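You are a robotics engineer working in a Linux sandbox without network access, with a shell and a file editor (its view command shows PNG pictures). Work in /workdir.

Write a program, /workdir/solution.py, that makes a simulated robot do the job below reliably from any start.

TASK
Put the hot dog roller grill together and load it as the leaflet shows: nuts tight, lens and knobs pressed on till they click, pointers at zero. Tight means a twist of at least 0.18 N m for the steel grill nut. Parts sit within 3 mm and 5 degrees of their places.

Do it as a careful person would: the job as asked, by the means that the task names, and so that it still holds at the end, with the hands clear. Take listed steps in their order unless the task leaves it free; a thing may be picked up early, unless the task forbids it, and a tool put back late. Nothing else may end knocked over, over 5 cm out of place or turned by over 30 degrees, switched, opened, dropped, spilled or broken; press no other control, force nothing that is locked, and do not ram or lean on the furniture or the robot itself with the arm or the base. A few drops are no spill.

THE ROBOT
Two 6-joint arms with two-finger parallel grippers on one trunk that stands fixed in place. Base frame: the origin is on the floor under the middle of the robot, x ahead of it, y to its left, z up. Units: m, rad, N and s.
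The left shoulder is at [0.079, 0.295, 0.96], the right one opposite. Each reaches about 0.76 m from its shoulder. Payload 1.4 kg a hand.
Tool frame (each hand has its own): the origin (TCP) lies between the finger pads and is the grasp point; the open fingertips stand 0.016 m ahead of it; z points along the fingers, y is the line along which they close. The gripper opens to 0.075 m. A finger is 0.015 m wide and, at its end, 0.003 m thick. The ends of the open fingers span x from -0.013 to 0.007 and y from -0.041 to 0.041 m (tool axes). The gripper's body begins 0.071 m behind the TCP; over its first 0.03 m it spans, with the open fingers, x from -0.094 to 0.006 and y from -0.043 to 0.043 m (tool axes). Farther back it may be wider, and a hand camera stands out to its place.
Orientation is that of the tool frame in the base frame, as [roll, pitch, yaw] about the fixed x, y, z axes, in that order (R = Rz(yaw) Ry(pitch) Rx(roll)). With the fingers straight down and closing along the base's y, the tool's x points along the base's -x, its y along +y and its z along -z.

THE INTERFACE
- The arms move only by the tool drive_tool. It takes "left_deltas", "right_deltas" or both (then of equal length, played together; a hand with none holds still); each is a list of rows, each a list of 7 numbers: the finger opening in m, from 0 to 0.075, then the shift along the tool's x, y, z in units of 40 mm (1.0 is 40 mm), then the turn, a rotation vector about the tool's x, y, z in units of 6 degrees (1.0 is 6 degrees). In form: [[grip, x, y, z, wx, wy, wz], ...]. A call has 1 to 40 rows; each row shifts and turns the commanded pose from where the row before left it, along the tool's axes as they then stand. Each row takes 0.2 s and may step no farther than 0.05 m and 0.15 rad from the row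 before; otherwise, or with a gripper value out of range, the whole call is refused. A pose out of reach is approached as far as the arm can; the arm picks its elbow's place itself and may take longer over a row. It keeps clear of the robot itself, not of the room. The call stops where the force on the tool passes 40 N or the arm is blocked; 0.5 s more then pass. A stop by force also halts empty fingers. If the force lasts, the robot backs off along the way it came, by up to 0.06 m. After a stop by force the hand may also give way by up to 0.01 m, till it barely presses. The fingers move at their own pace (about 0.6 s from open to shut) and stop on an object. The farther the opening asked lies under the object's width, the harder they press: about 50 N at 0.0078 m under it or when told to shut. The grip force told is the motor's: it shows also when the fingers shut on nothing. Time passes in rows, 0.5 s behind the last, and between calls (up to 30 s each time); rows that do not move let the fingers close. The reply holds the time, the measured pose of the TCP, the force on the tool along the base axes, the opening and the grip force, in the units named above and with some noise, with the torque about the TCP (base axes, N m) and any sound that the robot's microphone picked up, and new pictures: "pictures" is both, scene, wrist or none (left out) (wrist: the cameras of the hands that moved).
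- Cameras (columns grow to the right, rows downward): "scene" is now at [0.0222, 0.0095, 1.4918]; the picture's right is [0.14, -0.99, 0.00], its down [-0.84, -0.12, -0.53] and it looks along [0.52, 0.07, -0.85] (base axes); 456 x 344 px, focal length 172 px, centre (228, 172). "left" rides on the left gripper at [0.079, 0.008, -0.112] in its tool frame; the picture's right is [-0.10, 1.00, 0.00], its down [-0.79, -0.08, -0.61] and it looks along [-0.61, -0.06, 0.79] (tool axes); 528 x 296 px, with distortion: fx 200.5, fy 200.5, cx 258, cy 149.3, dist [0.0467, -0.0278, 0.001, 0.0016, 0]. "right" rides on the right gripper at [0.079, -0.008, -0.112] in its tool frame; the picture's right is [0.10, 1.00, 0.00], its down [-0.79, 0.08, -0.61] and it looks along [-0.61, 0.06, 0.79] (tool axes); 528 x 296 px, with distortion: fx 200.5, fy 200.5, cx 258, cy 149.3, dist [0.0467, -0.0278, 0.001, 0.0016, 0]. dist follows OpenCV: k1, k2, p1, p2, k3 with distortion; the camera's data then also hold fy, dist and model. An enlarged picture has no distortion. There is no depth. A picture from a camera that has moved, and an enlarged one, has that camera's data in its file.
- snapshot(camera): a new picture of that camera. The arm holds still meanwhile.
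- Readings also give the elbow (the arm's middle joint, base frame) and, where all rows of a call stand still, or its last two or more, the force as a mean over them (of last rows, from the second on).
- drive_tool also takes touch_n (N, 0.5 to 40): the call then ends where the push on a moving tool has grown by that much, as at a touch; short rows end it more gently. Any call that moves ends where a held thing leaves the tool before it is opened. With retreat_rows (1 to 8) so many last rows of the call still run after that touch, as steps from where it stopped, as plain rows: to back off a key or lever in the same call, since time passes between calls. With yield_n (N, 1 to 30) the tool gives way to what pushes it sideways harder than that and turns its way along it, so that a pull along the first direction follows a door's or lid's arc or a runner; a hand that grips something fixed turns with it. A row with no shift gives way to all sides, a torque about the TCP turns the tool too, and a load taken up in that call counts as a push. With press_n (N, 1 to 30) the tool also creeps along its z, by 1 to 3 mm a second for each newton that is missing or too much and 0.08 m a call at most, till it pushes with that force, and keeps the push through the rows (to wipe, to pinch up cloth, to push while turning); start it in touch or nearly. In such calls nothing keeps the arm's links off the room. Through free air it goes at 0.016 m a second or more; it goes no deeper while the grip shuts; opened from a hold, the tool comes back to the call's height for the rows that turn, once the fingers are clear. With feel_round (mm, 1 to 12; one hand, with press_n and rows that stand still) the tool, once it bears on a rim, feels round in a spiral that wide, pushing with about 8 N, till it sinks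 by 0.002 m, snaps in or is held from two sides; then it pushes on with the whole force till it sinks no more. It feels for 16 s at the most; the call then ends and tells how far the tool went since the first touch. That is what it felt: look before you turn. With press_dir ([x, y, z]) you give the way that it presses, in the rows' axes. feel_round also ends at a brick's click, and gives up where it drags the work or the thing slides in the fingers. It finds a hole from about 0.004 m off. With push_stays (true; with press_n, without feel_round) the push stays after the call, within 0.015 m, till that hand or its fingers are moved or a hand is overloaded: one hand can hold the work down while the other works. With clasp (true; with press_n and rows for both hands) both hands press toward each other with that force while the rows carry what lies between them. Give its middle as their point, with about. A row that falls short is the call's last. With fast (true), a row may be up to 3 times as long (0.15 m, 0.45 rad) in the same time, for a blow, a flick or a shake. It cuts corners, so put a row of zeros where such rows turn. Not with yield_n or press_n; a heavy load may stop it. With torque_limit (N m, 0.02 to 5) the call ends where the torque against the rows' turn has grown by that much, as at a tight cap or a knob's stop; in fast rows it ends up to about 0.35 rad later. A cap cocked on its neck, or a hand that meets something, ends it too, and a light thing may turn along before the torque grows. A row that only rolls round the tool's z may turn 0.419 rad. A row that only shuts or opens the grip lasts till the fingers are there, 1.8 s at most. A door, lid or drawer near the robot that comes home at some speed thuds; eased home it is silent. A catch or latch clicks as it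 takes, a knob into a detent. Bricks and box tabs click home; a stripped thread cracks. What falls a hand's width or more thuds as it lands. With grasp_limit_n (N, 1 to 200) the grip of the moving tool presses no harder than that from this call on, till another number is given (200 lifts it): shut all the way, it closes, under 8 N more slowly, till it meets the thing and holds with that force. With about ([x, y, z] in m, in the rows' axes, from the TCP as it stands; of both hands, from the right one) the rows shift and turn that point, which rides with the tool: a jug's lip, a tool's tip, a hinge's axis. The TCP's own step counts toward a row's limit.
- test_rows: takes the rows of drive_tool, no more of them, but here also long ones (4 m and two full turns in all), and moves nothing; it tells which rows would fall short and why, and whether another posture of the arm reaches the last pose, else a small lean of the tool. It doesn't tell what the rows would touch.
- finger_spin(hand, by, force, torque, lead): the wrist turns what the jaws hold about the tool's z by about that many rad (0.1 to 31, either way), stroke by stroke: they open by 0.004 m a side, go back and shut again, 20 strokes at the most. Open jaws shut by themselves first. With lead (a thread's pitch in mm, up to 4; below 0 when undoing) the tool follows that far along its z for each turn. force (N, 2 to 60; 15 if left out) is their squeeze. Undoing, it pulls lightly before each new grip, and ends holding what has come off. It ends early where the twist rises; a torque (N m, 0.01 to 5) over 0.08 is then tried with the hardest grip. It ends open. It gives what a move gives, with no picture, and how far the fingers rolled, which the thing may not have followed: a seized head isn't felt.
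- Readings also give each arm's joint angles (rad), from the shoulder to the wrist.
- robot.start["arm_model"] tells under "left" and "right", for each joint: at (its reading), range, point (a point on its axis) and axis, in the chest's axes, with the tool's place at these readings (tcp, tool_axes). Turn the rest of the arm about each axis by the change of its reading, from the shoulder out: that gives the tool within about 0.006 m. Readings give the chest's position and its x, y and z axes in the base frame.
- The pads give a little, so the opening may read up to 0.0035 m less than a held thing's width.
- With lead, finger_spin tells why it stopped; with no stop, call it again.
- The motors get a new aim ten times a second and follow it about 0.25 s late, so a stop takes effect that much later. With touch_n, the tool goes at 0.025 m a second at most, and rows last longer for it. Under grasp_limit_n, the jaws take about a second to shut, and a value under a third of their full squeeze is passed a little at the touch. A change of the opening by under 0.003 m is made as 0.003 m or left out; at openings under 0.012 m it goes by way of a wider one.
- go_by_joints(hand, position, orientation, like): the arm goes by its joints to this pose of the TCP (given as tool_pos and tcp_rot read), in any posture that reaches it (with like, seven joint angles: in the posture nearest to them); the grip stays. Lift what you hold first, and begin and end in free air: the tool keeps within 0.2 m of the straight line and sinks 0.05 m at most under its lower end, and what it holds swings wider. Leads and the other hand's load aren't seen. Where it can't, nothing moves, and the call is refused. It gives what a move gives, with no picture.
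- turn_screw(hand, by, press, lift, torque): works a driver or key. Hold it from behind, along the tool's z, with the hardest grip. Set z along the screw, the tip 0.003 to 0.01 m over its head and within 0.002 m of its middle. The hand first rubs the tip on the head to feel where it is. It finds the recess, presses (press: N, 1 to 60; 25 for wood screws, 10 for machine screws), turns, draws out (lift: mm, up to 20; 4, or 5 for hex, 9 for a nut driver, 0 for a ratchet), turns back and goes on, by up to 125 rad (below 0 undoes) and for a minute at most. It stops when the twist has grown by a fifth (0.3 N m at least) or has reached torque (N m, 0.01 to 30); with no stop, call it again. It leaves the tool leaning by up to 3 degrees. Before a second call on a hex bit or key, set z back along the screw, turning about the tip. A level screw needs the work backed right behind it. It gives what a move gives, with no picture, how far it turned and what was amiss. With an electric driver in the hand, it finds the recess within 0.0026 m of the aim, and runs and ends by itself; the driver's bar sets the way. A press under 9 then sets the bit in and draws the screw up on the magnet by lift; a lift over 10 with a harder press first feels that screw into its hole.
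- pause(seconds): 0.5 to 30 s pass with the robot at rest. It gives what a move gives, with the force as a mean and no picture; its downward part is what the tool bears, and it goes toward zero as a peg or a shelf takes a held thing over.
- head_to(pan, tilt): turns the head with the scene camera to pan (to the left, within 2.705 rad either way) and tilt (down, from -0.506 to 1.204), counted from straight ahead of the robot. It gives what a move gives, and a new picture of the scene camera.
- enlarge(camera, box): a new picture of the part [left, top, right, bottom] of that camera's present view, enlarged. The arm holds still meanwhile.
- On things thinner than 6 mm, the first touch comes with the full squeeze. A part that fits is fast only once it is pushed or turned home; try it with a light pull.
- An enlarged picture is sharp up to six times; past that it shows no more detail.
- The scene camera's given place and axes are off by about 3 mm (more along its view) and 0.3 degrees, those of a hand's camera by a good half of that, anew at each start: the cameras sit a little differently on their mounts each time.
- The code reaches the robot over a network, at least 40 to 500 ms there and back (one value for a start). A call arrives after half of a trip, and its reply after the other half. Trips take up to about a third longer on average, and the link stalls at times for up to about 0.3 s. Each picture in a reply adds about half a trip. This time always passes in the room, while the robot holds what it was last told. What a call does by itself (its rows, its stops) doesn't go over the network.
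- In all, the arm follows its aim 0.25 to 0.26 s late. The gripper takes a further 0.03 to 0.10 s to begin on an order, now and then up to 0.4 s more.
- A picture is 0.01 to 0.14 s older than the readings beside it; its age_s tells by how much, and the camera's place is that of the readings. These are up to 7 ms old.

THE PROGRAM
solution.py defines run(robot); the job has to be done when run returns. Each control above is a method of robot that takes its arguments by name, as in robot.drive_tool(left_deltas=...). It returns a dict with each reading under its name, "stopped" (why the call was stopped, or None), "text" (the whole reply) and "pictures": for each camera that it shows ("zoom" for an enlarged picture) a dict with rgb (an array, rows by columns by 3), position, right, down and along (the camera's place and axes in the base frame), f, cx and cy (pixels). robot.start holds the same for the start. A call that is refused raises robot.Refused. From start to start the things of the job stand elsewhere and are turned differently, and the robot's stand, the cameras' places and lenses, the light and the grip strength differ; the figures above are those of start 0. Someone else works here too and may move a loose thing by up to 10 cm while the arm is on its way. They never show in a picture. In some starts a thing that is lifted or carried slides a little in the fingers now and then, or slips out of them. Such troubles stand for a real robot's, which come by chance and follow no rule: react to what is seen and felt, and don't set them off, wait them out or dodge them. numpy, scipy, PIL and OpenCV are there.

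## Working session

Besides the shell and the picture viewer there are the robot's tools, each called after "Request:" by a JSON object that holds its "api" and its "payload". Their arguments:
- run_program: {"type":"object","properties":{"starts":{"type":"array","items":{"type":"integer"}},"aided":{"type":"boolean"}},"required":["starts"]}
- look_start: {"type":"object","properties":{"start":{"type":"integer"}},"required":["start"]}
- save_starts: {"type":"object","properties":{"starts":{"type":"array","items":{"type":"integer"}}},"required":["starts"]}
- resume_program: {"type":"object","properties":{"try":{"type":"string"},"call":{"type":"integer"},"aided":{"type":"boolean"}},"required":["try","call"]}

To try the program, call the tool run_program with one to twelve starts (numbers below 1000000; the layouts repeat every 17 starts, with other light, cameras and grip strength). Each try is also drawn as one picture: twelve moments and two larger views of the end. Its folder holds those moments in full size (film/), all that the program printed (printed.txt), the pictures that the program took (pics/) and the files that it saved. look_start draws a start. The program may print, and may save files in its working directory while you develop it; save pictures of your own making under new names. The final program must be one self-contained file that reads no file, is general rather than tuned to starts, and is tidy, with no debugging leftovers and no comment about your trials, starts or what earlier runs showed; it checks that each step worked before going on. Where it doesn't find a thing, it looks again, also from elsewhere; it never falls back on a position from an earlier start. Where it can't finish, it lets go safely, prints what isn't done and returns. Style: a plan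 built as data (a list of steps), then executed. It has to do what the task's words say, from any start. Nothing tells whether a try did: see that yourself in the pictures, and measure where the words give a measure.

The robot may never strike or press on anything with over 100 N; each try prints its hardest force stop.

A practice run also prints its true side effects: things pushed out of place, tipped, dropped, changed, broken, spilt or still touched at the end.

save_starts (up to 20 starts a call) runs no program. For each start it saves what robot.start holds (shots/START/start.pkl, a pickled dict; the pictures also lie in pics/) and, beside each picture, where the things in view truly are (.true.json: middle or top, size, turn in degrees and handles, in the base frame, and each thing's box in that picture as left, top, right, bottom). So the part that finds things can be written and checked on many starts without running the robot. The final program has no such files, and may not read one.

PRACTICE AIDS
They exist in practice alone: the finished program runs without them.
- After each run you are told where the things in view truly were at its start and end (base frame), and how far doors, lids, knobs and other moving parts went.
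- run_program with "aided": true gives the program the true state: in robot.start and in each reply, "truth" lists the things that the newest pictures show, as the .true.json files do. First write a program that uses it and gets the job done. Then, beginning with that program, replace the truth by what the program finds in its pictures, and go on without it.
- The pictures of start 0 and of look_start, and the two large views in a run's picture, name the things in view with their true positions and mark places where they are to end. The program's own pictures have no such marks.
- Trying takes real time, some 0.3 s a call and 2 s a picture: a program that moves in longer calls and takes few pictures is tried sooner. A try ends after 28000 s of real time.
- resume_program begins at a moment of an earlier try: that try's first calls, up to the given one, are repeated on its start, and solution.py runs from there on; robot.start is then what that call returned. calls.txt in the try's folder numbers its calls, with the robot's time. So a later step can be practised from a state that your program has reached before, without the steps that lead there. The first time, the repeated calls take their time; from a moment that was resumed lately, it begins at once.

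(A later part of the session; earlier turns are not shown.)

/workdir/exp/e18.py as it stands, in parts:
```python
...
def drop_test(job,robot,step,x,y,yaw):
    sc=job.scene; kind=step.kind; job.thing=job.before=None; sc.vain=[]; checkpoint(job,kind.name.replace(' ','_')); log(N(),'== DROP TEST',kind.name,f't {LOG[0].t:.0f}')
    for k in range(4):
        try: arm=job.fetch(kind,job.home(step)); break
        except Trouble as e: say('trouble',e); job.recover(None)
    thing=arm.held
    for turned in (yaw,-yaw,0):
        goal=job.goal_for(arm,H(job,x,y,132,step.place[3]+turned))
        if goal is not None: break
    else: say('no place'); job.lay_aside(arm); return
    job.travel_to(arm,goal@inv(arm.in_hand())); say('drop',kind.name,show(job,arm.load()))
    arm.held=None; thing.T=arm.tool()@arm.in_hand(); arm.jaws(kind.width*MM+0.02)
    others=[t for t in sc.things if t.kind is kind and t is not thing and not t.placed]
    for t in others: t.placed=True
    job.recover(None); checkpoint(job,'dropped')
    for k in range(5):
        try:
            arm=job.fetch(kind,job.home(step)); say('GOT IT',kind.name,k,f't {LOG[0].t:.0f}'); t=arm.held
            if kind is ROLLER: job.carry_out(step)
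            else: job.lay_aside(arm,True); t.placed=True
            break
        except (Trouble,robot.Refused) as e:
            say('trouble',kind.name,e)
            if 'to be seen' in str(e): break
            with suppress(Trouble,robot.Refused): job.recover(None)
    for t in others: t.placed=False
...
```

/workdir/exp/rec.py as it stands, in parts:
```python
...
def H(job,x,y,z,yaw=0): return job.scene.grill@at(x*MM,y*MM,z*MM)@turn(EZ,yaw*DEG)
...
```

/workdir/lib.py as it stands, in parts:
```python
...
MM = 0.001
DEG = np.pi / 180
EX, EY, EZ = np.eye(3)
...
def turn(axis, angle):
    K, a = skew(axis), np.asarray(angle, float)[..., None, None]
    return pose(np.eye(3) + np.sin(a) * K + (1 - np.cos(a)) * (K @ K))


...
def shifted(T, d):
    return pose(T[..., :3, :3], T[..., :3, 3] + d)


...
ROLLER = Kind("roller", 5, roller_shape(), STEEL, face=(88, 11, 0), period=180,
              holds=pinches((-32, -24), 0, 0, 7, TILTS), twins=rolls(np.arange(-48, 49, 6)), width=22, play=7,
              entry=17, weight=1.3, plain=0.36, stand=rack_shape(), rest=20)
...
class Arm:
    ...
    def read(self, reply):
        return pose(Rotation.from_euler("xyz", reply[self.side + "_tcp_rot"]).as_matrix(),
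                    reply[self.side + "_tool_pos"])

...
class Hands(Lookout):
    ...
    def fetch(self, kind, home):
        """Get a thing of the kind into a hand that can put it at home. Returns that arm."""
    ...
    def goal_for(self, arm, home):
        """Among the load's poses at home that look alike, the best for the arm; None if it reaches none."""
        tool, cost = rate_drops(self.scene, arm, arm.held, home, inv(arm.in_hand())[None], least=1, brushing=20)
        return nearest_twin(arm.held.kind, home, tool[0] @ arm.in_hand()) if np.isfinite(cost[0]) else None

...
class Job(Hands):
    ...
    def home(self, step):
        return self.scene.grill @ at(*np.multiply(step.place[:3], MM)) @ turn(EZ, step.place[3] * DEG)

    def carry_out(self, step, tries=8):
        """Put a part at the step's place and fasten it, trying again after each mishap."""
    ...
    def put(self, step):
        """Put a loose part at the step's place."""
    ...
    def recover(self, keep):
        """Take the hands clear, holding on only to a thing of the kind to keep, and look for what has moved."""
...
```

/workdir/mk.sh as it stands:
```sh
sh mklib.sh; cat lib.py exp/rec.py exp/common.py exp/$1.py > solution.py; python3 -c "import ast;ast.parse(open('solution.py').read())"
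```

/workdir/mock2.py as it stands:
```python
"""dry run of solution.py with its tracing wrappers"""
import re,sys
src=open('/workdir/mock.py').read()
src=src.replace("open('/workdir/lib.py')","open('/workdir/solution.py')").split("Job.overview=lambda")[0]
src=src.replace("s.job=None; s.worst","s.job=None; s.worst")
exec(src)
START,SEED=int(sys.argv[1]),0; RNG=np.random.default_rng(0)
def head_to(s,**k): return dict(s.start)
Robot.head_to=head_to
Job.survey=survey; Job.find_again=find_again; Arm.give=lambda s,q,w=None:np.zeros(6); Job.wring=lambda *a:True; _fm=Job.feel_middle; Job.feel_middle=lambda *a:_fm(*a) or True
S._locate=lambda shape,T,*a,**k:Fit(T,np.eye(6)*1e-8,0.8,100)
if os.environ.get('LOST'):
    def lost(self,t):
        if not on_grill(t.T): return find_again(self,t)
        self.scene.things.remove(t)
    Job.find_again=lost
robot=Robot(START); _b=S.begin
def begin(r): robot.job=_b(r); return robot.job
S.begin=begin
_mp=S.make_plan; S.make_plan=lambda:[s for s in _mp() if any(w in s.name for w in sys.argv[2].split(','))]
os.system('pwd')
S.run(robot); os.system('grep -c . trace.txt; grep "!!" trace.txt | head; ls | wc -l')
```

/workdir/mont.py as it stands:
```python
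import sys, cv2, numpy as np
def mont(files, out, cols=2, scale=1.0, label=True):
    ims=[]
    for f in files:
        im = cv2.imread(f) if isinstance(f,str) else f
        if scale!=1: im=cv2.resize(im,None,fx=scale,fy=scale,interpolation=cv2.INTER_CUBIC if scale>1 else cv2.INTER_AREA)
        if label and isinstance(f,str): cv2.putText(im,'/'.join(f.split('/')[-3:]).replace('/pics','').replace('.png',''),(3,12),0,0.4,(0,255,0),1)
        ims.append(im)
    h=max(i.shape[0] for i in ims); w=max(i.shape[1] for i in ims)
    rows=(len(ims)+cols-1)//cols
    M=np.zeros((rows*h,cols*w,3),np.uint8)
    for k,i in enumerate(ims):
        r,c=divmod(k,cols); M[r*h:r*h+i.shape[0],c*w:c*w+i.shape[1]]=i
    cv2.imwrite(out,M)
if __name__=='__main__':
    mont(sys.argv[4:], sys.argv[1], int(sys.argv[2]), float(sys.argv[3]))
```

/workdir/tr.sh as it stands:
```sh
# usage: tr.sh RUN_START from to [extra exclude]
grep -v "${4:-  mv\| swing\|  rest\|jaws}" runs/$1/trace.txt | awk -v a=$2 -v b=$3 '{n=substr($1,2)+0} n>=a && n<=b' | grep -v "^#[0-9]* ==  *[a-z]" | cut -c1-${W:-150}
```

```bash
cd /workdir && python3 - <<'E'
s=open('exp/e18.py').read()
s=s.replace("if kind is ROLLER: job.carry_out(step)","if kind is ROLLER: job.put(step)")
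s=s.replace("""    for turned in (yaw,-yaw,0):
        goal=job.goal_for(arm,H(job,x,y,132,step.place[3]+turned))""","""    for dx,turned in itertools.product((0,-20,-40),(yaw,-yaw,0)):
        goal=job.goal_for(arm,H(job,x+dx,y,132,step.place[3]+turned))""")
s=s.replace("""job.recover(None)
    thing=arm.held""","""job.recover(None)
    else: return
    thing=arm.held""")
open('exp/e18.py','w').write(s)
E
sh mk.sh e18; for s in 10 11 13 14; do LOST=1 python3 mock2.py $s "" 2>&1 | tail -n +14 | cut -c1-120 & [ $s = 11 ] && wait; done; wait
```

```text
#2 [1, 4, 2, 5, 2, 2, 1, 1]
#2 start 10
#124 drop roller [0.6 21.1 132.0] yaw -69.9
#138 GOT IT roller 0 t 183
#165 drop nut [-55.7 -46.0 132.0] yaw -30.1
#189 GOT IT nut 0 t 261
#208 no place
#219 trouble no hand gets hold of the wiener
#223 trouble no hand gets hold of the wiener
#227 trouble no hand gets hold of the wiener
#231 trouble no hand gets hold of the wiener
#235 END t 318 cpu 15
#2 start 11
#151 drop knob [-104.5 25.8 132.0] yaw 0.1
#175 GOT IT knob 0 t 220
#196 drop nut [-19.3 -29.0 132.0] yaw -29.9
#222 GOT IT nut 0 t 298
#248 drop axle cover [20.5 41.1 132.0] yaw 25.1
#279 GOT IT axle cover 0 t 371
#293 END t 396 cpu 32
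#2 [1, 4, 2, 5, 2, 2, 1, 1]
#2 start 14
#160 drop lens [-62.6 -24.1 132.0] yaw 30.1
#177 GOT IT lens 0 t 244
#198 drop knob [-15.5 29.0 132.0] yaw -0.1
#217 GOT IT knob 0 t 303
#228 trouble no hand gets hold of the wiener
#232 trouble no hand gets hold of the wiener
#236 trouble no hand gets hold of the wiener
#240 trouble no hand gets hold of the wiener
#244 END t 337 cpu 17
#2 [1, 4, 2, 5, 2, 2, 1, 1]
#2 start 13
#128 drop roller [0.5 21.1 132.0] yaw -69.9
#142 GOT IT roller 0 t 183
#169 drop nut [-69.5 30.9 132.0] yaw -9.9
#184 GOT IT nut 0 t 241
#212 no place
#234 drop lens [19.4 -1.1 132.0] yaw -30.1
#257 GOT IT lens 0 t 350
#271 END t 373 cpu 17
```

```bash
cd /workdir && python3 - <<'E'
s=open('exp/e18.py').read()
s=s.replace("job.fetch(kind,job.home(step))","job.fetch(kind,shifted(job.home(step),step.drop*MM*EZ))")
s=s.replace("""    for dx,turned in itertools.product((0,-20,-40),(yaw,-yaw,0)):
        goal=job.goal_for(arm,H(job,x+dx,y,132,step.place[3]+turned))""","""    for tip,turned in itertools.product((0,-15,-30,-45),(yaw,-yaw,0)):
        goal=job.goal_for(arm,H(job,x,y,132)@turn(EY,tip*DEG)@turn(EZ,(step.place[3]+turned)*DEG))""")
open('exp/e18.py','w').write(s)
E
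sh mk.sh e18; for s in 10 11 13 14; do LOST=1 python3 mock2.py $s "" 2>&1 | tail -n +14 | cut -c1-120 & [ $s = 11 ] && wait; done; wait
```

```text
#2 [1, 4, 2, 5, 2, 2, 1, 1]
#2 start 10
#124 drop roller [0.6 21.1 132.0] yaw -69.9
#138 GOT IT roller 0 t 183
#165 drop nut [-55.7 -46.0 132.0] yaw -30.1
#189 GOT IT nut 0 t 261
#210 drop lens [9.4 18.9 132.0] yaw -31.0
#231 GOT IT lens 0 t 318
#261 drop wiener [19.4 -1.1 132.0] yaw -55.1
#283 GOT IT wiener 0 t 385
#297 END t 407 cpu 21
#2 start 11
#150 drop knob [-64.5 25.9 132.0] yaw 0.1
#165 GOT IT knob 0 t 217
#185 drop nut [0.7 -28.9 132.0] yaw -10.2
#209 GOT IT nut 0 t 295
#235 drop axle cover [20.5 41.1 132.0] yaw 25.1
#266 GOT IT axle cover 0 t 368
#280 END t 392 cpu 30
#2 [1, 4, 2, 5, 2, 2, 1, 1]
#2 start 13
#128 drop roller [0.5 21.1 132.0] yaw -69.9
#142 GOT IT roller 0 t 183
#169 drop nut [-69.5 30.9 132.0] yaw -9.9
#184 GOT IT nut 0 t 241
#214 drop knob [-20.3 -39.4 132.0] yaw 0.1
#235 GOT IT knob 0 t 323
#256 drop lens [39.4 -1.1 132.0] yaw -20.8
#275 GOT IT lens 0 t 387
#289 END t 411 cpu 18
#2 start 14
#160 drop lens [-62.6 -24.1 132.0] yaw 30.1
#177 GOT IT lens 0 t 244
#197 drop knob [24.5 28.9 132.0] yaw -0.1
#213 GOT IT knob 0 t 301
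#233 drop wiener [-50.6 19.0 132.0] yaw -75.1
#255 GOT IT wiener 0 t 359
#269 END t 381 cpu 20
```

Request:
{"api": "run_program", "payload": {"starts": [10,11,13,14], "aided": true}}

```text
start 10: the program ran to its end; ended at 1072 s after 459 calls; force stops 0; side effects: none; picture: runs/035_start10/film.png
truly, at the start (base frame, m): roller grill middle [0.57, 0.015, 0.795], turned -90.0 degrees; black drip pan middle [0.734, -0.371, 0.748], turned 57.0 degrees; grill roller middle [0.49, 0.433, 0.76], turned -6.0 degrees; grill roller middle [0.484, 0.383, 0.76], turned -6.0 degrees; grill roller middle [0.479, 0.333, 0.76], turned -6.0 degrees; grill roller middle [0.473, 0.284, 0.76], turned -6.0 degrees; grill roller middle [0.468, 0.232, 0.76], turned -6.0 degrees; axle cover middle [0.7, 0.452, 0.746], turned -71.0 degrees; axle cover middle [0.7, 0.307, 0.746], turned -123.0 degrees; splash guard middle [0.478, -0.389, 0.782], turned -4.0 degrees; smoked wiener middle [0.485, -0.169, 0.756], turned -1.0 degrees; smoked wiener middle [0.484, -0.219, 0.756], turned -1.0 degrees; smoked wiener middle [0.483, -0.272, 0.756], turned -1.0 degrees; smoked wiener middle [0.483, -0.319, 0.756], turned -1.0 degrees; steel grill nut middle [0.363, 0.164, 0.749], turned -26.0 degrees; grill knob middle [0.43, 0.023, 0.751], turned -82.0 degrees
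truly, at the end (base frame, m): roller grill middle [0.57, 0.015, 0.795], turned -90.0 degrees; black drip pan middle [0.734, -0.371, 0.748], turned 57.0 degrees; grill roller middle [0.656, 0.015, 0.816], turned -90.0 degrees; grill roller middle [0.536, 0.016, 0.816], turned -90.0 degrees; grill roller middle [0.565, 0.015, 0.816], turned -90.0 degrees; grill roller middle [0.596, 0.014, 0.816], turned -90.0 degrees; grill roller middle [0.626, 0.015, 0.816], turned -90.0 degrees; axle cover middle [0.7, 0.452, 0.746], turned -71.0 degrees; axle cover middle [0.7, 0.307, 0.746], turned -123.0 degrees; splash guard middle [0.478, -0.389, 0.782], turned -4.0 degrees; smoked wiener middle [0.569, 0.195, 0.75], turned -4.0 degrees; smoked wiener middle [0.484, -0.219, 0.756], turned -1.0 degrees; smoked wiener middle [0.483, -0.272, 0.756], turned -1.0 degrees; smoked wiener middle [0.483, -0.319, 0.756], turned -1.0 degrees; steel grill nut middle [0.363, 0.164, 0.749], turned -26.0 degrees; grill knob middle [0.43, 0.023, 0.751], turned -82.0 degrees
#15 [1, 4, 2, 5, 2, 2, 1, 1]
#15 start 10
#146 drop roller [-1.5 22.5 132.0] yaw -69.6
#161 GOT IT roller 0 t 225
#191 drop nut [-60.0 -45.1 131.0] yaw -30.6
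#218 trouble nut the nut isn't where it was
#231 trouble nut the fingers missed the nut
#244 trouble nut the nut isn't where it was
#258 trouble nut the fingers missed the nut
#278 trouble nut the nut isn't where it was
#300 drop lens [9.9 16.4 137.7] yaw -20.6
#320 trouble lens the lens doesn't show in the fingers as it should
#329 trouble lens the lens is loose in the fingers
#345 trouble lens the lens isn't where it was
#365 trouble lens the lens isn't where it was
#383 trouble lens the lens isn't where it was
#407 drop wiener [20.4 -3.1 134.1] yaw -55.0
#429 GOT IT wiener 0 t 1023
#459 END t 1072 cpu 404

start 11: the program ran to its end; ended at 1055 s after 412 calls; force stops 0; side effects: griller cover0 is still touched; picture: runs/035_start11/film.png
truly, at the start (base frame, m): roller grill middle [0.57, 0.015, 0.795], turned -90.0 degrees; black drip pan middle [0.689, -0.293, 0.748], turned -166.0 degrees; grill roller middle [0.481, 0.425, 0.76], turned 1.0 degrees; grill roller middle [0.482, 0.375, 0.76], turned 1.0 degrees; grill roller middle [0.483, 0.325, 0.76], turned 1.0 degrees; grill roller middle [0.484, 0.275, 0.76], turned 1.0 degrees; grill roller middle [0.486, 0.223, 0.76], turned 1.0 degrees; axle cover middle [0.634, 0.302, 0.746], turned 3.0 degrees; axle cover middle [0.711, 0.344, 0.746], turned 179.0 degrees; splash guard middle [0.483, -0.403, 0.782], turned 11.0 degrees; smoked wiener middle [0.465, -0.159, 0.756], turned -3.0 degrees; smoked wiener middle [0.462, -0.209, 0.756], turned -3.0 degrees; smoked wiener middle [0.459, -0.262, 0.756], turned -3.0 degrees; smoked wiener middle [0.456, -0.309, 0.756], turned -3.0 degrees; steel grill nut middle [0.408, 0.158, 0.749], turned 178.0 degrees; grill knob middle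 [0.387, 0.103, 0.751], turned -4.0 degrees
truly, at the end (base frame, m): roller grill middle [0.57, 0.015, 0.795], turned -90.0 degrees; black drip pan middle [0.689, -0.293, 0.748], turned -166.0 degrees; grill roller middle [0.657, 0.016, 0.816], turned -90.0 degrees; grill roller middle [0.536, 0.015, 0.816], turned -90.0 degrees; grill roller middle [0.626, 0.015, 0.816], turned -90.0 degrees; grill roller middle [0.597, 0.015, 0.816], turned -90.0 degrees; grill roller middle [0.566, 0.015, 0.816], turned -90.0 degrees; axle cover middle [0.16, 0.437, 0.971], turned 148.0 degrees; axle cover middle [0.711, 0.344, 0.746], turned 179.0 degrees; splash guard middle [0.483, -0.403, 0.782], turned 11.0 degrees; smoked wiener middle [0.465, -0.159, 0.756], turned -3.0 degrees; smoked wiener middle [0.462, -0.209, 0.756], turned -3.0 degrees; smoked wiener middle [0.459, -0.262, 0.756], turned -3.0 degrees; smoked wiener middle [0.456, -0.309, 0.756], turned -3.0 degrees; steel grill nut middle [0.408, 0.158, 0.749], turned 178.0 degrees; grill knob middle [0.512, 0.04, 0.799], turned -89.0 degrees
#15 [1, 4, 2, 5, 2, 2, 1, 1]
#15 start 11
#171 drop knob [-66.0 26.9 133.0] yaw 0.4
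#182 trouble knob no hand gets hold of the knob
#192 trouble knob no hand gets hold of the knob
#205 trouble knob the knob isn't where it was
#215 trouble knob no hand gets hold of the knob
#225 trouble knob no hand gets hold of the knob
#246 drop nut [-0.7 -30.3 128.7] yaw -30.3
#278 trouble nut the fingers missed the nut
#303 trouble nut the fingers missed the nut
#318 trouble nut the nut isn't where it was
#341 trouble nut the fingers missed the nut
#356 trouble nut the nut isn't where it was
#388 drop axle cover [21.8 41.2 131.7] yaw 24.9
#409 GOT IT axle cover 0 t 1045
#412 END t 1055 cpu 389

start 13: the program ran to its end; ended at 1405 s after 496 calls; force stops 0; side effects: none; picture: runs/035_start13/film.png
truly, at the start (base frame, m): roller grill middle [0.562, 0.017, 0.795], turned -90.0 degrees; black drip pan middle [0.746, -0.313, 0.748], turned -32.0 degrees; grill roller middle [0.463, 0.388, 0.76], turned -1.0 degrees; grill roller middle [0.462, 0.338, 0.76], turned -1.0 degrees; grill roller middle [0.461, 0.288, 0.76], turned -1.0 degrees; grill roller middle [0.461, 0.238, 0.76], turned -1.0 degrees; grill roller middle [0.46, 0.186, 0.76], turned -1.0 degrees; axle cover middle [0.757, 0.389, 0.746], turned 5.0 degrees; axle cover middle [0.616, 0.275, 0.746], turned -6.0 degrees; splash guard middle [0.449, -0.403, 0.782], turned -2.0 degrees; smoked wiener middle [0.467, -0.172, 0.756], turned 0.0 degrees; smoked wiener middle [0.467, -0.222, 0.756], turned 0.0 degrees; smoked wiener middle [0.468, -0.275, 0.756], turned 0.0 degrees; smoked wiener middle [0.468, -0.322, 0.756], turned 0.0 degrees; steel grill nut middle [0.403, 0.126, 0.749], turned 2.0 degrees; grill knob middle [0.413, 0.018, 0.751], turned -39.0 degrees
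truly, at the end (base frame, m): roller grill middle [0.562, 0.017, 0.795], turned -90.0 degrees; black drip pan middle [0.746, -0.313, 0.748], turned -32.0 degrees; grill roller middle [0.558, 0.017, 0.816], turned -90.0 degrees; grill roller middle [0.589, 0.017, 0.816], turned -90.0 degrees; grill roller middle [0.619, 0.018, 0.816], turned -90.0 degrees; grill roller middle [0.528, 0.018, 0.816], turned -90.0 degrees; grill roller middle [0.649, 0.017, 0.816], turned -90.0 degrees; axle cover middle [0.757, 0.389, 0.746], turned 5.0 degrees; axle cover middle [0.616, 0.275, 0.746], turned -6.0 degrees; splash guard middle [0.449, -0.403, 0.782], turned -2.0 degrees; smoked wiener middle [0.467, -0.172, 0.756], turned 0.0 degrees; smoked wiener middle [0.467, -0.222, 0.756], turned 0.0 degrees; smoked wiener middle [0.468, -0.275, 0.756], turned 0.0 degrees; smoked wiener middle [0.468, -0.322, 0.756], turned 0.0 degrees; steel grill nut middle [0.403, 0.126, 0.749], turned 2.0 degrees; grill knob middle [0.413, 0.018, 0.751], turned -39.0 degrees
#15 [1, 4, 2, 5, 2, 2, 1, 1]
#15 start 13
#149 drop roller [2.0 22.7 131.7] yaw -69.7
#159 trouble roller the roller isn't where it was
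#164 trouble roller the roller isn't where it was
#172 trouble roller the roller isn't where it was
#187 GOT IT roller 3 t 316
#220 drop nut [-73.5 29.0 130.0] yaw -10.5
#244 trouble nut the nut isn't where it was
#259 trouble nut the nut isn't where it was
#275 trouble nut the fingers missed the nut
#293 trouble nut the nut isn't where it was
#306 trouble nut the nut isn't where it was
#326 drop knob [-22.5 -38.2 133.5] yaw 0.1
#338 trouble knob no hand gets hold of the knob
#357 trouble knob the fingers missed the knob
#370 trouble knob no hand gets hold of the knob
#382 trouble knob no hand gets hold of the knob
#393 trouble knob no hand gets hold of the knob
#416 drop lens [36.0 -1.0 132.4] yaw -0.2
#431 trouble lens the lens isn't where it was
#439 trouble lens no hand gets hold of the lens
#451 trouble lens the lens isn't where it was
#469 trouble lens the lens isn't where it was
#482 trouble lens the lens isn't where it was
#496 END t 1404 cpu 524

start 14: the program ran to its end; ended at 975 s after 454 calls; force stops 0; side effects: none; picture: runs/035_start14/film.png
truly, at the start (base frame, m): roller grill middle [0.57, 0.015, 0.795], turned -90.0 degrees; black drip pan middle [0.702, -0.302, 0.748], turned -61.0 degrees; grill roller middle [0.493, 0.412, 0.76], turned 1.0 degrees; grill roller middle [0.495, 0.362, 0.76], turned 1.0 degrees; grill roller middle [0.496, 0.312, 0.76], turned 1.0 degrees; grill roller middle [0.497, 0.262, 0.76], turned 1.0 degrees; grill roller middle [0.498, 0.211, 0.76], turned 1.0 degrees; axle cover middle [0.645, 0.28, 0.746], turned 4.0 degrees; axle cover middle [0.72, 0.344, 0.746], turned -168.0 degrees; splash guard middle [0.491, -0.392, 0.782], turned 3.0 degrees; smoked wiener middle [0.468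, -0.174, 0.756], turned 0.0 degrees; smoked wiener middle [0.468, -0.224, 0.756], turned 0.0 degrees; smoked wiener middle [0.468, -0.277, 0.756], turned 0.0 degrees; smoked wiener middle [0.468, -0.324, 0.756], turned 0.0 degrees; steel grill nut middle [0.427, 0.134, 0.749], turned -52.0 degrees; grill knob middle [0.419, 0.033, 0.751], turned -168.0 degrees
truly, at the end (base frame, m): roller grill middle [0.57, 0.015, 0.795], turned -90.0 degrees; black drip pan middle [0.702, -0.302, 0.748], turned -61.0 degrees; grill roller middle [0.536, 0.014, 0.816], turned -90.0 degrees; grill roller middle [0.596, 0.015, 0.816], turned -90.0 degrees; grill roller middle [0.656, 0.014, 0.816], turned -90.0 degrees; grill roller middle [0.626, 0.015, 0.816], turned -90.0 degrees; grill roller middle [0.566, 0.014, 0.816], turned -90.0 degrees; axle cover middle [0.645, 0.28, 0.746], turned 4.0 degrees; axle cover middle [0.72, 0.344, 0.746], turned -168.0 degrees; splash guard middle [0.491, -0.392, 0.782], turned 3.0 degrees; smoked wiener middle [0.508, -0.142, 0.75], turned 0.0 degrees; smoked wiener middle [0.468, -0.224, 0.756], turned 0.0 degrees; smoked wiener middle [0.468, -0.277, 0.756], turned 0.0 degrees; smoked wiener middle [0.468, -0.324, 0.756], turned 0.0 degrees; steel grill nut middle [0.427, 0.134, 0.749], turned -52.0 degrees; grill knob middle [0.419, 0.033, 0.751], turned -168.0 degrees
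#15 [1, 4, 2, 5, 2, 2, 0, 1]
#15 start 14
#210 trouble the lens isn't where it was
#272 trouble no lens is to be seen
#296 trouble the lens isn't where it was
#316 trouble the lens isn't where it was
#333 drop knob [20.0 26.9 132.0] yaw -0.6
#348 trouble knob the fingers don't get down to the knob
#352 trouble knob no hand gets hold of the knob
#371 trouble knob the fingers don't get down to the knob
#388 trouble knob the fingers missed the knob
#402 trouble knob no hand gets hold of the knob
#420 drop wiener [-47.8 16.8 133.7] yaw 104.3
#435 GOT IT wiener 0 t 940
#454 END t 974 cpu 258
```

```bash
cd /workdir; python3 mont.py v/a.png 2 0.8 $(for s in 10 11 13 14; do ls runs/035_start$s/n_*.jpg | head -4; done | head -12); W=170 sh tr.sh 035_start10 190 330 | grep -v "OVER\|rest\|REALIGN" | head -70
```

```text
#190 SEE l nut ok share 0.85 n 124 off [-0.3 0.1 0.6 0.1 0.0 0.0] sd [0.24 0.31 0.15 0.20 0.22 1.51] tool [-0.0 0.0 0.0 -0.0 0.0 0.0] 0.3s
#191 !! drop nut [-60.0 -45.1 131.0] yaw -30.6
#192 >> recover None
#193 >> find_again nut [-60.0 -45.1 131.0] yaw -30.6
#195 << sight nut none
#195 >> find_on_grill nut [-60.0 -45.1 131.0] yaw -30.6
#196   novelties ['[522 140 825]', '[589 -79 825]', '[600 -46 828]', '[531 104 825]', '[600 -10 828]']
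#196 >> inspect nut [522 140 825]
#200   lie share 0.35 n 197 tip 61
#200 << inspect False tip 0 [522 140 825]
#200 >> inspect nut [589 -79 825]
#203 SEE r fingers ok share 0.86 n 125 off [-0.7 -1.4 1.2 -0.1 -0.3 -0.0] sd [0.18 0.13 0.21 0.14 0.19 0.28] tool [0.0 -0.0 -0.0 -0.0 -0.0 -0.0] 0.0s
#204 SEE r grill ok share 0.68 n 339 off [-3.2 8.2 1.0 2.3 0.6 -2.7] sd [0.45 0.37 0.46 0.21 0.23 0.13] tool [3.2 -2.4 0.3 -2.3 -0.6 2.6] 0.8s
#205 SEE r grill ok share 0.73 n 602 off [0.0 0.1 -0.2 0.1 0.1 0.0] sd [0.17 0.14 0.17 0.08 0.09 0.05] tool [-0.7 0.4 0.1 -0.1 -0.1 -0.0] 0.1s
#207 SEE r grill ok share 0.70 n 566 off [1.1 2.1 0.7 0.2 -0.0 0.3] sd [0.17 0.12 0.13 0.07 0.10 0.07] tool [-1.3 -0.9 -0.5 -0.2 0.1 -0.2] 0.8s
#209 SEE r grill ok share 0.78 n 396 off [-0.2 -0.5 0.0 0.1 0.1 0.1] sd [0.13 0.32 0.35 0.14 0.12 0.05] tool [-0.4 0.8 -0.2 -0.0 -0.2 -0.0] 0.1s
#215   lie share 0.47 n 200 tip 69
#215 << inspect True tip 69 [575 -60 830]
#215 >> relay nut right->None cost 2.7 tip 69 -> 90 tilts 37 15 to [-169.5 21.2 15.2] yaw 119.8
#215 >> pick nut right cost 0.0 hold [-13 0 9] tilt 105 lean 6 [4.2 -74.1 90.2] yaw 33.1
#215 >> take_hold nut right
#218 SEE r nut FAIL share 0.22 n 179 off [2.8 -0.3 1.9 -1.2 -4.3 3.2] sd [0.69 0.17 0.51 4.75 0.61 2.32] tool [0.0 0.0 0.0 0.0 0.0 0.0] 0.3s
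#218 !! trouble nut the nut isn't where it was
#218 >> recover None
#219 >> find_again nut [4.2 -74.1 90.2] yaw 33.1
#221 << sight nut none
#221 >> find_on_grill nut [4.2 -74.1 90.2] yaw 33.1
#222   novelties ['[522 140 825]', '[576 -58 825]', '[531 104 825]', '[603 -31 825]', '[619 -82 825]']
#222 >> inspect nut [522 140 825]
#226   lie share 0.42 n 163 tip 89
#226 << inspect True tip 89 [524 100 854]
#226 >> relay nut left->None cost 2.7 tip 89 -> 0 tilts 44 45 to [30.1 205.7 1.0] yaw -0.2
#226 >> pick nut left cost 0.0 hold [-7 0 19] tilt 45 lean 0 [-45.4 86.0 114.4] yaw 97.3
#226 >> take_hold nut left
#228 SEE l nut ok share 0.63 n 118 off [8.6 2.1 1.6 -5.2 -0.4 0.3] sd [0.13 0.13 1.45 0.24 5.24 0.50] tool [-1.4 -0.5 -1.0 0.0 0.3 -0.1] 0.3s
#231 !! trouble nut the fingers missed the nut
#231 >> recover None
#235 >> find_again nut [-38.6 87.5 114.9] yaw -91.3
#237 << sight nut none
#237 >> find_on_grill nut [-38.6 87.5 114.9] yaw -91.3
#238   novelties ['[522 140 825]', '[589 -79 825]', '[600 -46 828]', '[531 104 825]', '[633 -34 825]']
#238 >> inspect nut [522 140 825]
#242   lie share 0.46 n 173 tip 89
#242 << inspect True tip 89 [517 100 848]
#242 >> relay nut left->None cost 2.9 tip 89 -> 0 tilts 54 35 to [-142.2 131.4 1.0] yaw 79.8
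#242 >> pick nut left cost 0.0 hold [6 0 20] tilt 35 lean 0 [-52.4 86.1 108.3] yaw 89.8
#242 >> take_hold nut left
#244 SEE l nut FAIL share 0.19 n 167 off [1.8 -0.4 3.4 5.5 -0.2 2.5] sd [0.23 0.59 0.26 0.74 5.23 1.14] tool [0.0 0.0 0.0 0.0 0.0 0.0] 0.3s
#244 !! trouble nut the nut isn't where it was
#244 >> recover None
#245 >> find_again nut [-52.4 86.1 108.3] yaw 89.8
#246 << sight nut none
#246 >> find_on_grill nut [-52.4 86.1 108.3] yaw 89.8
#248   novelties ['[522 140 825]', '[576 -58 825]', '[603 -22 825]', '[531 104 825]', '[619 -82 825]']
#248 >> inspect nut [522 140 825]
#252   lie share 0.52 n 137 tip 54
#252 << inspect True tip 54 [512 103 853]
#252 >> relay nut left->None cost 8.4 tip 54 -> 20 tilts 19 50 to [-136.6 74.8 3.7] yaw -0.2
#252 >> pick nut left cost 0.0 hold [-9 0 15] tilt 70 lean 9 [-57.4 89.5 112.6] yaw 17.7
#252 >> take_hold nut left
#254 SEE l nut ok share 0.64 n 135 off [0.6 -4.4 1.6 1.3 -5.3 -1.7] sd [0.59 0.27 0.68 3.94 0.18 3.49] tool [-0.2 0.8 -0.6 0.1 0.1 0.0] 0.3s
#258 !! trouble nut the fingers missed the nut
#258 >> recover None
#262 >> find_again nut [-57.1 86.1 113.6] yaw 15.9
#263 << sight nut none
#263 >> find_on_grill nut [-57.1 86.1 113.6] yaw 15.9
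#265   novelties ['[522 140 825]', '[589 -79 825]', '[600 -46 828]', '[531 104 825]', '[600 -10 828]']
#265 >> inspect nut [522 140 825]
#269   lie share 0.38 n 206 tip 60
#269 << inspect False tip 0 [522 140 825]
```

View /workdir/v/a.png

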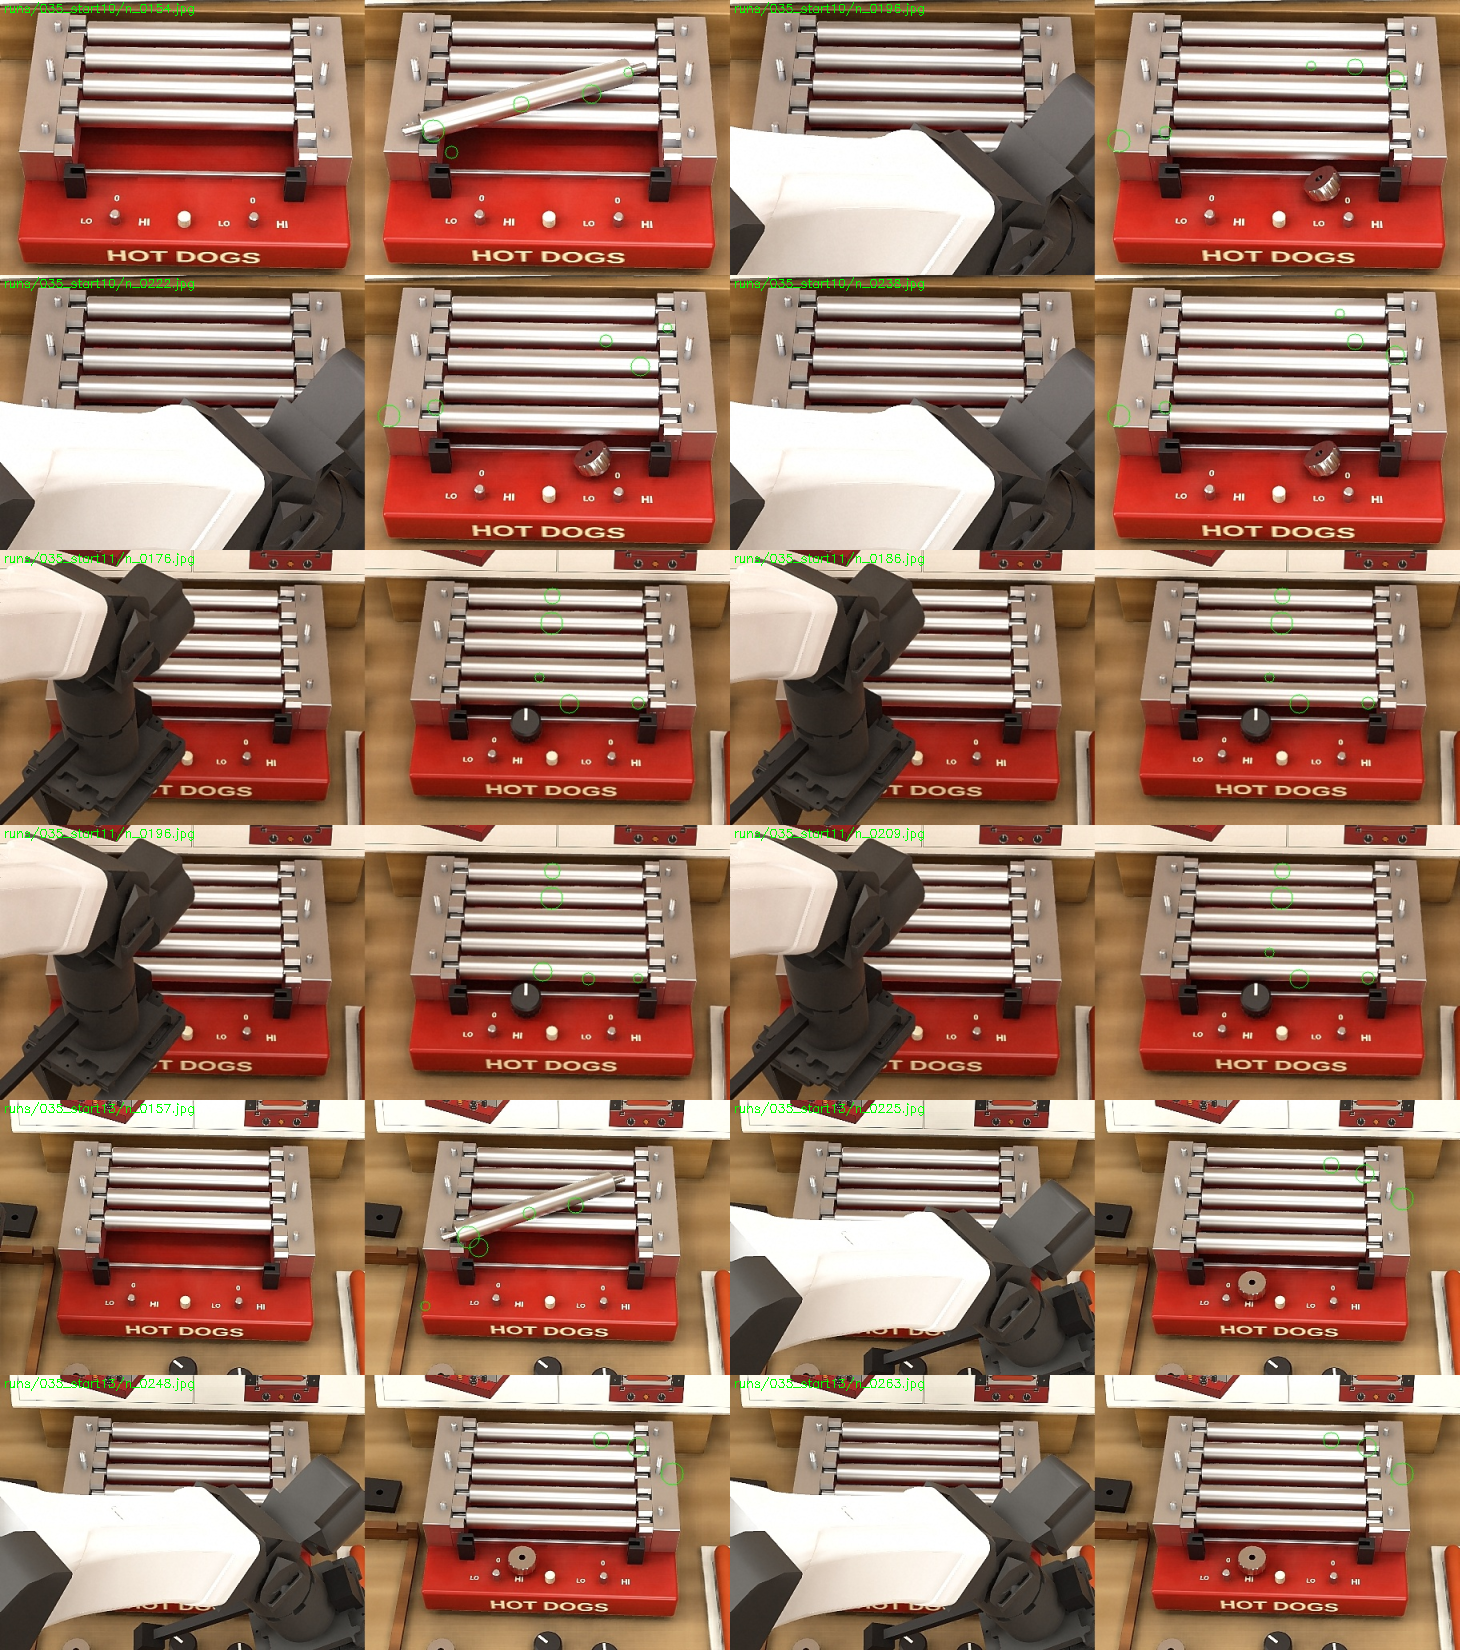

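```bash
cd /workdir && W=150 sh tr.sh 035_start11 171 226 | grep -v "OVER\|rest\|REALIGN\|SEE . grill" | head -32; echo; W=150 sh tr.sh 035_start14 333 403 | grep -v "OVER\|rest\|REALIGN\|SEE . grill" | head -40; echo;  W=150 sh tr.sh 035_start14 150 320 | grep -v "OVER\|rest\|REALIGN\|SEE . grill" | head -50
```

```text
#171 !! drop knob [-66.0 26.9 133.0] yaw 0.4
#172 >> recover None
#173 >> find_again knob [-66.0 26.9 133.0] yaw 0.4
#175 << sight knob none
#175 >> find_on_grill knob [-66.0 26.9 133.0] yaw 0.4
#176   novelties ['[612 18 822]', '[522 -0 813]', '[648 18 822]', '[522 -63 816]', '[540 27 828]']
#176 >> inspect knob [612 18 822]
#182   lie share 0.50 n 89 tip 48
#182   pointing 0.0
#182 << inspect True tip 48 [605 20 810]
#182 !! trouble knob no hand gets hold of the knob
#182 >> recover None
#183 >> find_again knob [32.6 4.6 69.6] yaw -59.7
#185 << sight knob none
#185 >> find_on_grill knob [32.6 4.6 69.6] yaw -59.7
#186   novelties ['[612 18 822]', '[522 -0 813]', '[648 18 822]', '[522 -63 816]', '[540 27 828]']
#186 >> inspect knob [612 18 822]
#192   lie share 0.46 n 102 tip 109
#192   pointing 0.0
#192 << inspect True tip 109 [611 23 821]
#192 !! trouble knob no hand gets hold of the knob
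#192 >> recover None
#193 >> find_again knob [38.1 7.5 80.8] yaw -15.2
#195 << sight knob none
#195 >> find_on_grill knob [38.1 7.5 80.8] yaw -15.2
#196   novelties ['[612 18 822]', '[525 24 819]', '[648 18 822]', '[522 -18 813]', '[522 -63 816]']
#196 >> inspect knob [612 18 822]
#203   lie share 0.42 n 262 tip 65
#203   pointing 0.0
#203 << inspect True tip 65 [594 19 846]
#203 >> relay knob left->None cost 1.5 tip 65 -> 90 tilts 41 15 to [-143.4 60.8 15.0] yaw -90.1
#203 >> pick knob left cost 0.0 hold [-10 0 8] tilt 105 lean 9 [21.5 4.4 106.2] yaw -0.2

#333 !! drop knob [20.0 26.9 132.0] yaw -0.6
#334 >> recover None
#335 >> find_again knob [20.0 26.9 132.0] yaw -0.6
#337 << sight knob none
#337 >> find_on_grill knob [20.0 26.9 132.0] yaw -0.6
#338   novelties ['[551 -53 822]', '[584 -41 819]', '[614 -62 819]', '[614 -17 819]', '[578 -80 825]']
#338 >> inspect knob [551 -53 822]
#342   lie share 0.46 n 151 tip 112
#342   pointing 0.0
#342 << inspect True tip 112 [549 -54 826]
#342 >> relay knob right->None cost 10.2 tip 112 -> 100 tilts 22 5 to [-178.9 -23.1 17.8] yaw -149.8
#342 >> pick knob right cost 0.0 hold [16 0 10] tilt 95 lean 14 [-23.1 -73.1 86.0] yaw -17.0
#342 >> take_hold knob right
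#344 SEE r knob ok share 0.73 n 97 off [-3.4 0.2 -3.0 -1.6 -12.2 2.2] sd [0.41 1.15 0.59 4.37 0.20 2.93] tool [1.1 0.1 1.3 0.1 -0.2 -0.1] 0.3s
#344   pointing 0.0
#348 !! trouble knob the fingers don't get down to the knob
#348 >> recover None
#352 !! trouble knob no hand gets hold of the knob
#352 >> recover None
#356 >> find_again knob [-25.2 -72.7 84.5] yaw -11.7
#358 << sight knob none
#358 >> find_on_grill knob [-25.2 -72.7 84.5] yaw -11.7
#359   novelties ['[551 -53 822]', '[584 -41 819]', '[614 -62 819]', '[614 -17 819]', '[578 -80 825]']
#359 >> inspect knob [551 -53 822]
#363   lie share 0.49 n 162 tip 123
#363   pointing 0.0
#363 << inspect True tip 123 [578 -52 833]
#363 >> relay knob right->None cost 6.3 tip 123 -> 100 tilts 24 0 to [-149.2 -47.4 17.8] yaw -59.8
#363 >> pick knob right cost 0.0 hold [16 0 8] tilt 100 lean 7 [6.3 -71.3 92.6] yaw -37.0
#363 >> take_hold knob right
#367 SEE r knob ok share 0.63 n 147 off [-9.1 -1.7 -1.7 -0.2 -3.1 0.2] sd [0.38 0.12 0.50 4.23 0.17 3.13] tool [2.3 0.7 1.8 0.1 -0.4 -0.1] 0.3s
#367   pointing 0.0
#371 !! trouble knob the fingers don't get down to the knob
#371 >> recover None
#375 >> relay knob right->None cost 15.2 tip 127 -> 90 tilts 22 15 to [-140.7 -33.0 15.0] yaw 69.9
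#375 >> pick knob right cost 0.0 hold [15 0 7] tilt 105 lean 2 [-0.1 -72.2 92.8] yaw -34.6
#375 >> take_hold knob right
#378 SEE r knob ok share 0.66 n 122 off [-0.8 0.5 0.2 -0.1 -1.4 0.2] sd [0.41 0.11 0.54 4.13 0.43 3.26] tool [0.2 -0.1 0.0 -0.0 -0.0 -0.0] 0.4s
#378   pointing 0.0
#388 !! trouble knob the fingers missed the knob

#150 << check roller share 0.78 n 185 off [-0.1 -0.5 0.2 0.2 -0.0 0.1] sd [0.16 0.31 0.36 0.23 5.00 0.11] [-3.6 -0.5 76.2] yaw -89.9
#150 >> pick roller left cost 3.6 hold [-28 0 10] tilt 20 lean 0 [-77.0 397.9 20.1] yaw 1.6
#150 >> take_hold roller left
#152 SEE l roller ok share 0.68 n 129 off [-1.6 1.1 0.1 0.1 0.3 -0.4] sd [0.38 0.09 0.59 0.44 0.26 0.08] tool [0.6 -0.2 -0.1 -0.1 -0.1 -0.0] 0.3s
#160 SEE l roller ok share 0.72 n 160 off [-0.3 0.1 0.5 0.0 -0.1 0.2] sd [0.22 0.16 0.44 1.50 0.26 0.11] tool [-0.0 0.0 0.0 0.0 -0.0 0.0] 0.3s
#162 SEE l roller ok share 0.66 n 160 off [0.1 -0.1 -0.9 0.4 -0.1 0.1] sd [0.13 0.25 0.40 0.21 1.49 0.09] tool [-0.0 -0.0 -0.0 0.0 0.0 -0.0] 0.3s
#167 SEE l roller ok share 0.63 n 161 off [-0.1 0.4 0.5 0.1 0.0 0.0] sd [0.12 0.23 0.44 0.24 1.49 0.08] tool [-0.0 -0.0 -0.0 0.0 0.0 -0.0] 0.3s
#174 << lower True [-33.8 0.9 76.4] yaw -90.2
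#179 << check roller share 0.71 n 208 off [-0.2 -1.5 -0.8 -0.3 0.0 -0.2] sd [0.13 0.22 0.29 0.21 5.00 0.11] [-33.7 -1.5 75.2] yaw -90.2
#179 == DROP TEST lens t 274
#188 << sight lens none
#188   novelties ['[582 416 740]', '[501 422 740]', '[587 224 740]', '[537 422 740]', '[585 374 740]']
#188 >> inspect lens [582 416 740]
#192   lie share 0.31 n 133 tip 116
#192 << inspect False tip 0 [582 416 740]
#192 >> inspect lens [501 422 740]
#196   lie share 0.33 n 116 tip 121
#196 << inspect False tip 0 [501 422 740]
#196 >> inspect lens [587 224 740]
#200   lie share 0.42 n 91 tip 115
#200 << inspect False tip 0 [587 224 740]
#200 >> inspect lens [537 422 740]
#204   lie share 0.28 n 143 tip 103
#204 << inspect False tip 0 [537 422 740]
#204 >> inspect lens [585 374 740]
#208   lie share 0.48 n 120 tip 121
#208 << inspect True tip 121 [580 380 754]
#208 >> relay lens left->None cost 5.7 tip 121 -> 100 tilts 26 5 to [-62.2 465.4 12.4] yaw -179.8
#208 >> pick lens left cost 0.0 hold [16 0 5] tilt 95 lean 0 [7.2 360.6 14.3] yaw 1.2
#208 >> take_hold lens left
#210 SEE l lens FAIL share 0.26 n 38 off [-6.1 -0.1 -3.1 0.3 -2.7 -0.9] sd [1.57 1.01 1.46 3.71 3.77 3.15] tool [0.0 0.0 0.0 0.0 0.0 0.0] 0.2s
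#210 !! trouble the lens isn't where it was
#210 >> recover None
#214 >> find_again lens [7.2 360.6 14.3] yaw 1.2
#216 << sight lens none
#224 << sight lens none
#224   novelties ['[582 404 740]', '[519 422 740]', '[483 419 740]', '[587 212 740]', '[444 419 740]']
#224 >> inspect lens [582 404 740]
#228   lie share 0.40 n 90 tip 119
#228 << inspect False tip 0 [582 404 740]
#228 >> inspect lens [519 422 740]
#232   lie share 0.30 n 125 tip 118
#232 << inspect False tip 0 [519 422 740]
#232 >> inspect lens [483 419 740]
#236   lie share 0.30 n 118 tip 117
#236 << inspect False tip 0 [483 419 740]
#236 >> inspect lens [587 212 740]
#240   lie share 0.40 n 84 tip 114
#240 << inspect False tip 0 [587 212 740]
#240 >> inspect lens [444 419 740]
```

```bash
cd /workdir && sed -n 28,60p chk.py; head -20 runs/035_start14/calls.txt | cut -c1-120; cat survey_dev.py | head -40
```

```text
import json,functools
@functools.lru_cache(None)
def logs(d):
    f=open(d+'/log.pkl','rb'); L=[]
    try:
        while True: L.append(pickle.load(f))
    except EOFError: return L
@functools.lru_cache(None)
def picmap(d):
    out={}; files=sorted(glob.glob(d+'/pics/*_zoom.png'),key=lambda f:int(f.split('/')[-1].split('_')[0])); i=0
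    for n,name,k,r in logs(d):
        if 'zoom' in r['pictures']: out[n]=(files[i],k['camera'],r['pictures']['zoom']); i+=1
    assert i==len(files); return out
def state(d,n):
    fs=sorted(glob.glob(d+'/state_*.pkl'),key=lambda f:int(f.split('state_')[1].split('_')[0])); f=next((f for f in fs if int(f.split('state_')[1].split('_')[0])>=n),fs[-1]); return pickle.load(open(f,'rb'))
def pic(d,n):
    """view of call n with a rough camera, the arm (or None), the state"""
    f,cam,p=picmap(d)[n]; p=dict(p,rgb=cv2.imread(f)[:,:,::-1]); st=state(d,n)
    if cam=='scene': return View(p,camera_pose(p)@st['fix']),None,st
    a=Arm(types.SimpleNamespace(start=pickle.load(open(d+'/first.pkl','rb'))),cam); s=st['arms'][list(SIDES).index(cam)]
    a.note(next(r for m,_,_,r in logs(d)[n::-1] if cam+'_tool_pos' in r)); a.x=s['x'].copy(); a.x[a.PLAY]=0
    return View(p,a.camera()),a,st
def anchor(v,st,screens,cov=spread(4,.8)):
    f=locate(GRILL,st['grill'],cov,[v],screens,enough=.9); v.camera=st['grill']@inv(f.T)@v.camera; return f.share
def rel(G,T): L=inv(G)@T; return np.r_[L[:3,3]*1e3,Rotation.from_matrix(L[:3,:3]).as_euler('xyz',degrees=True)]
1 3.1 s drive_tool
2 6.3 s drive_tool
3 7.7 s head_to
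4 8.0 s enlarge
5 13.6 s head_to
6 13.9 s enlarge
7 15.5 s enlarge
8 16.3 s enlarge
9 16.7 s enlarge
10 17.1 s enlarge
11 17.4 s enlarge
12 17.8 s enlarge
13 18.1 s enlarge
14 18.6 s enlarge
15 18.9 s enlarge
16 41.7 s drive_tool
17 42.0 s enlarge
18 42.4 s enlarge
19 43.7 s enlarge
20 47.8 s drive_tool
from dev import *
import lib
from lib import *
def load_survey(s,run='012'):
    d=f'/workdir/runs/{run}_start{s}'
    L=load_log(d); G,cams=pickle.load(open(d+'/survey.pkl','rb'))
    z=[r['pictures']['zoom'] for n,name,k,r in L if name=='enlarge'][-8:]
    return G,[View(p,c) for p,c in zip(z,cams)],L[0][3]['truth']
def mosaic(G,views,z=0.0,step=0.0015):
    xs=np.arange(0.36,-0.32,-step); ys=np.arange(0.66,-0.66,-step)
    X,Y=np.meshgrid(xs,ys,indexing='ij'); P=apply(G,np.c_[X.ravel(),Y.ravel(),np.full(X.size,z)]).reshape(X.shape+(3,))
    out=np.zeros(X.shape+(3,),np.uint8); best=np.zeros(X.shape)
    for v in views:
        px=v.project(P); m=np.minimum(px,v.size-1-px).min(-1); c=v.sample(v.rgb,px); k=m>best; out[k]=c[k]; best[k]=m[k]
    return out[:,:,::-1].copy()
STARTS=[0,1,2,3,5,6,7,10,12,13,15]
if __name__=='__main__':
    ims=[]
    for s in STARTS:
        G,V,truth=load_survey(s); im=mosaic(G,V,0.012,0.002); cv2.putText(im,str(s),(5,20),0,.7,(0,255,0),2); ims.append(im)
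    mont(ims,'v/mos.png',3,0.95)
```

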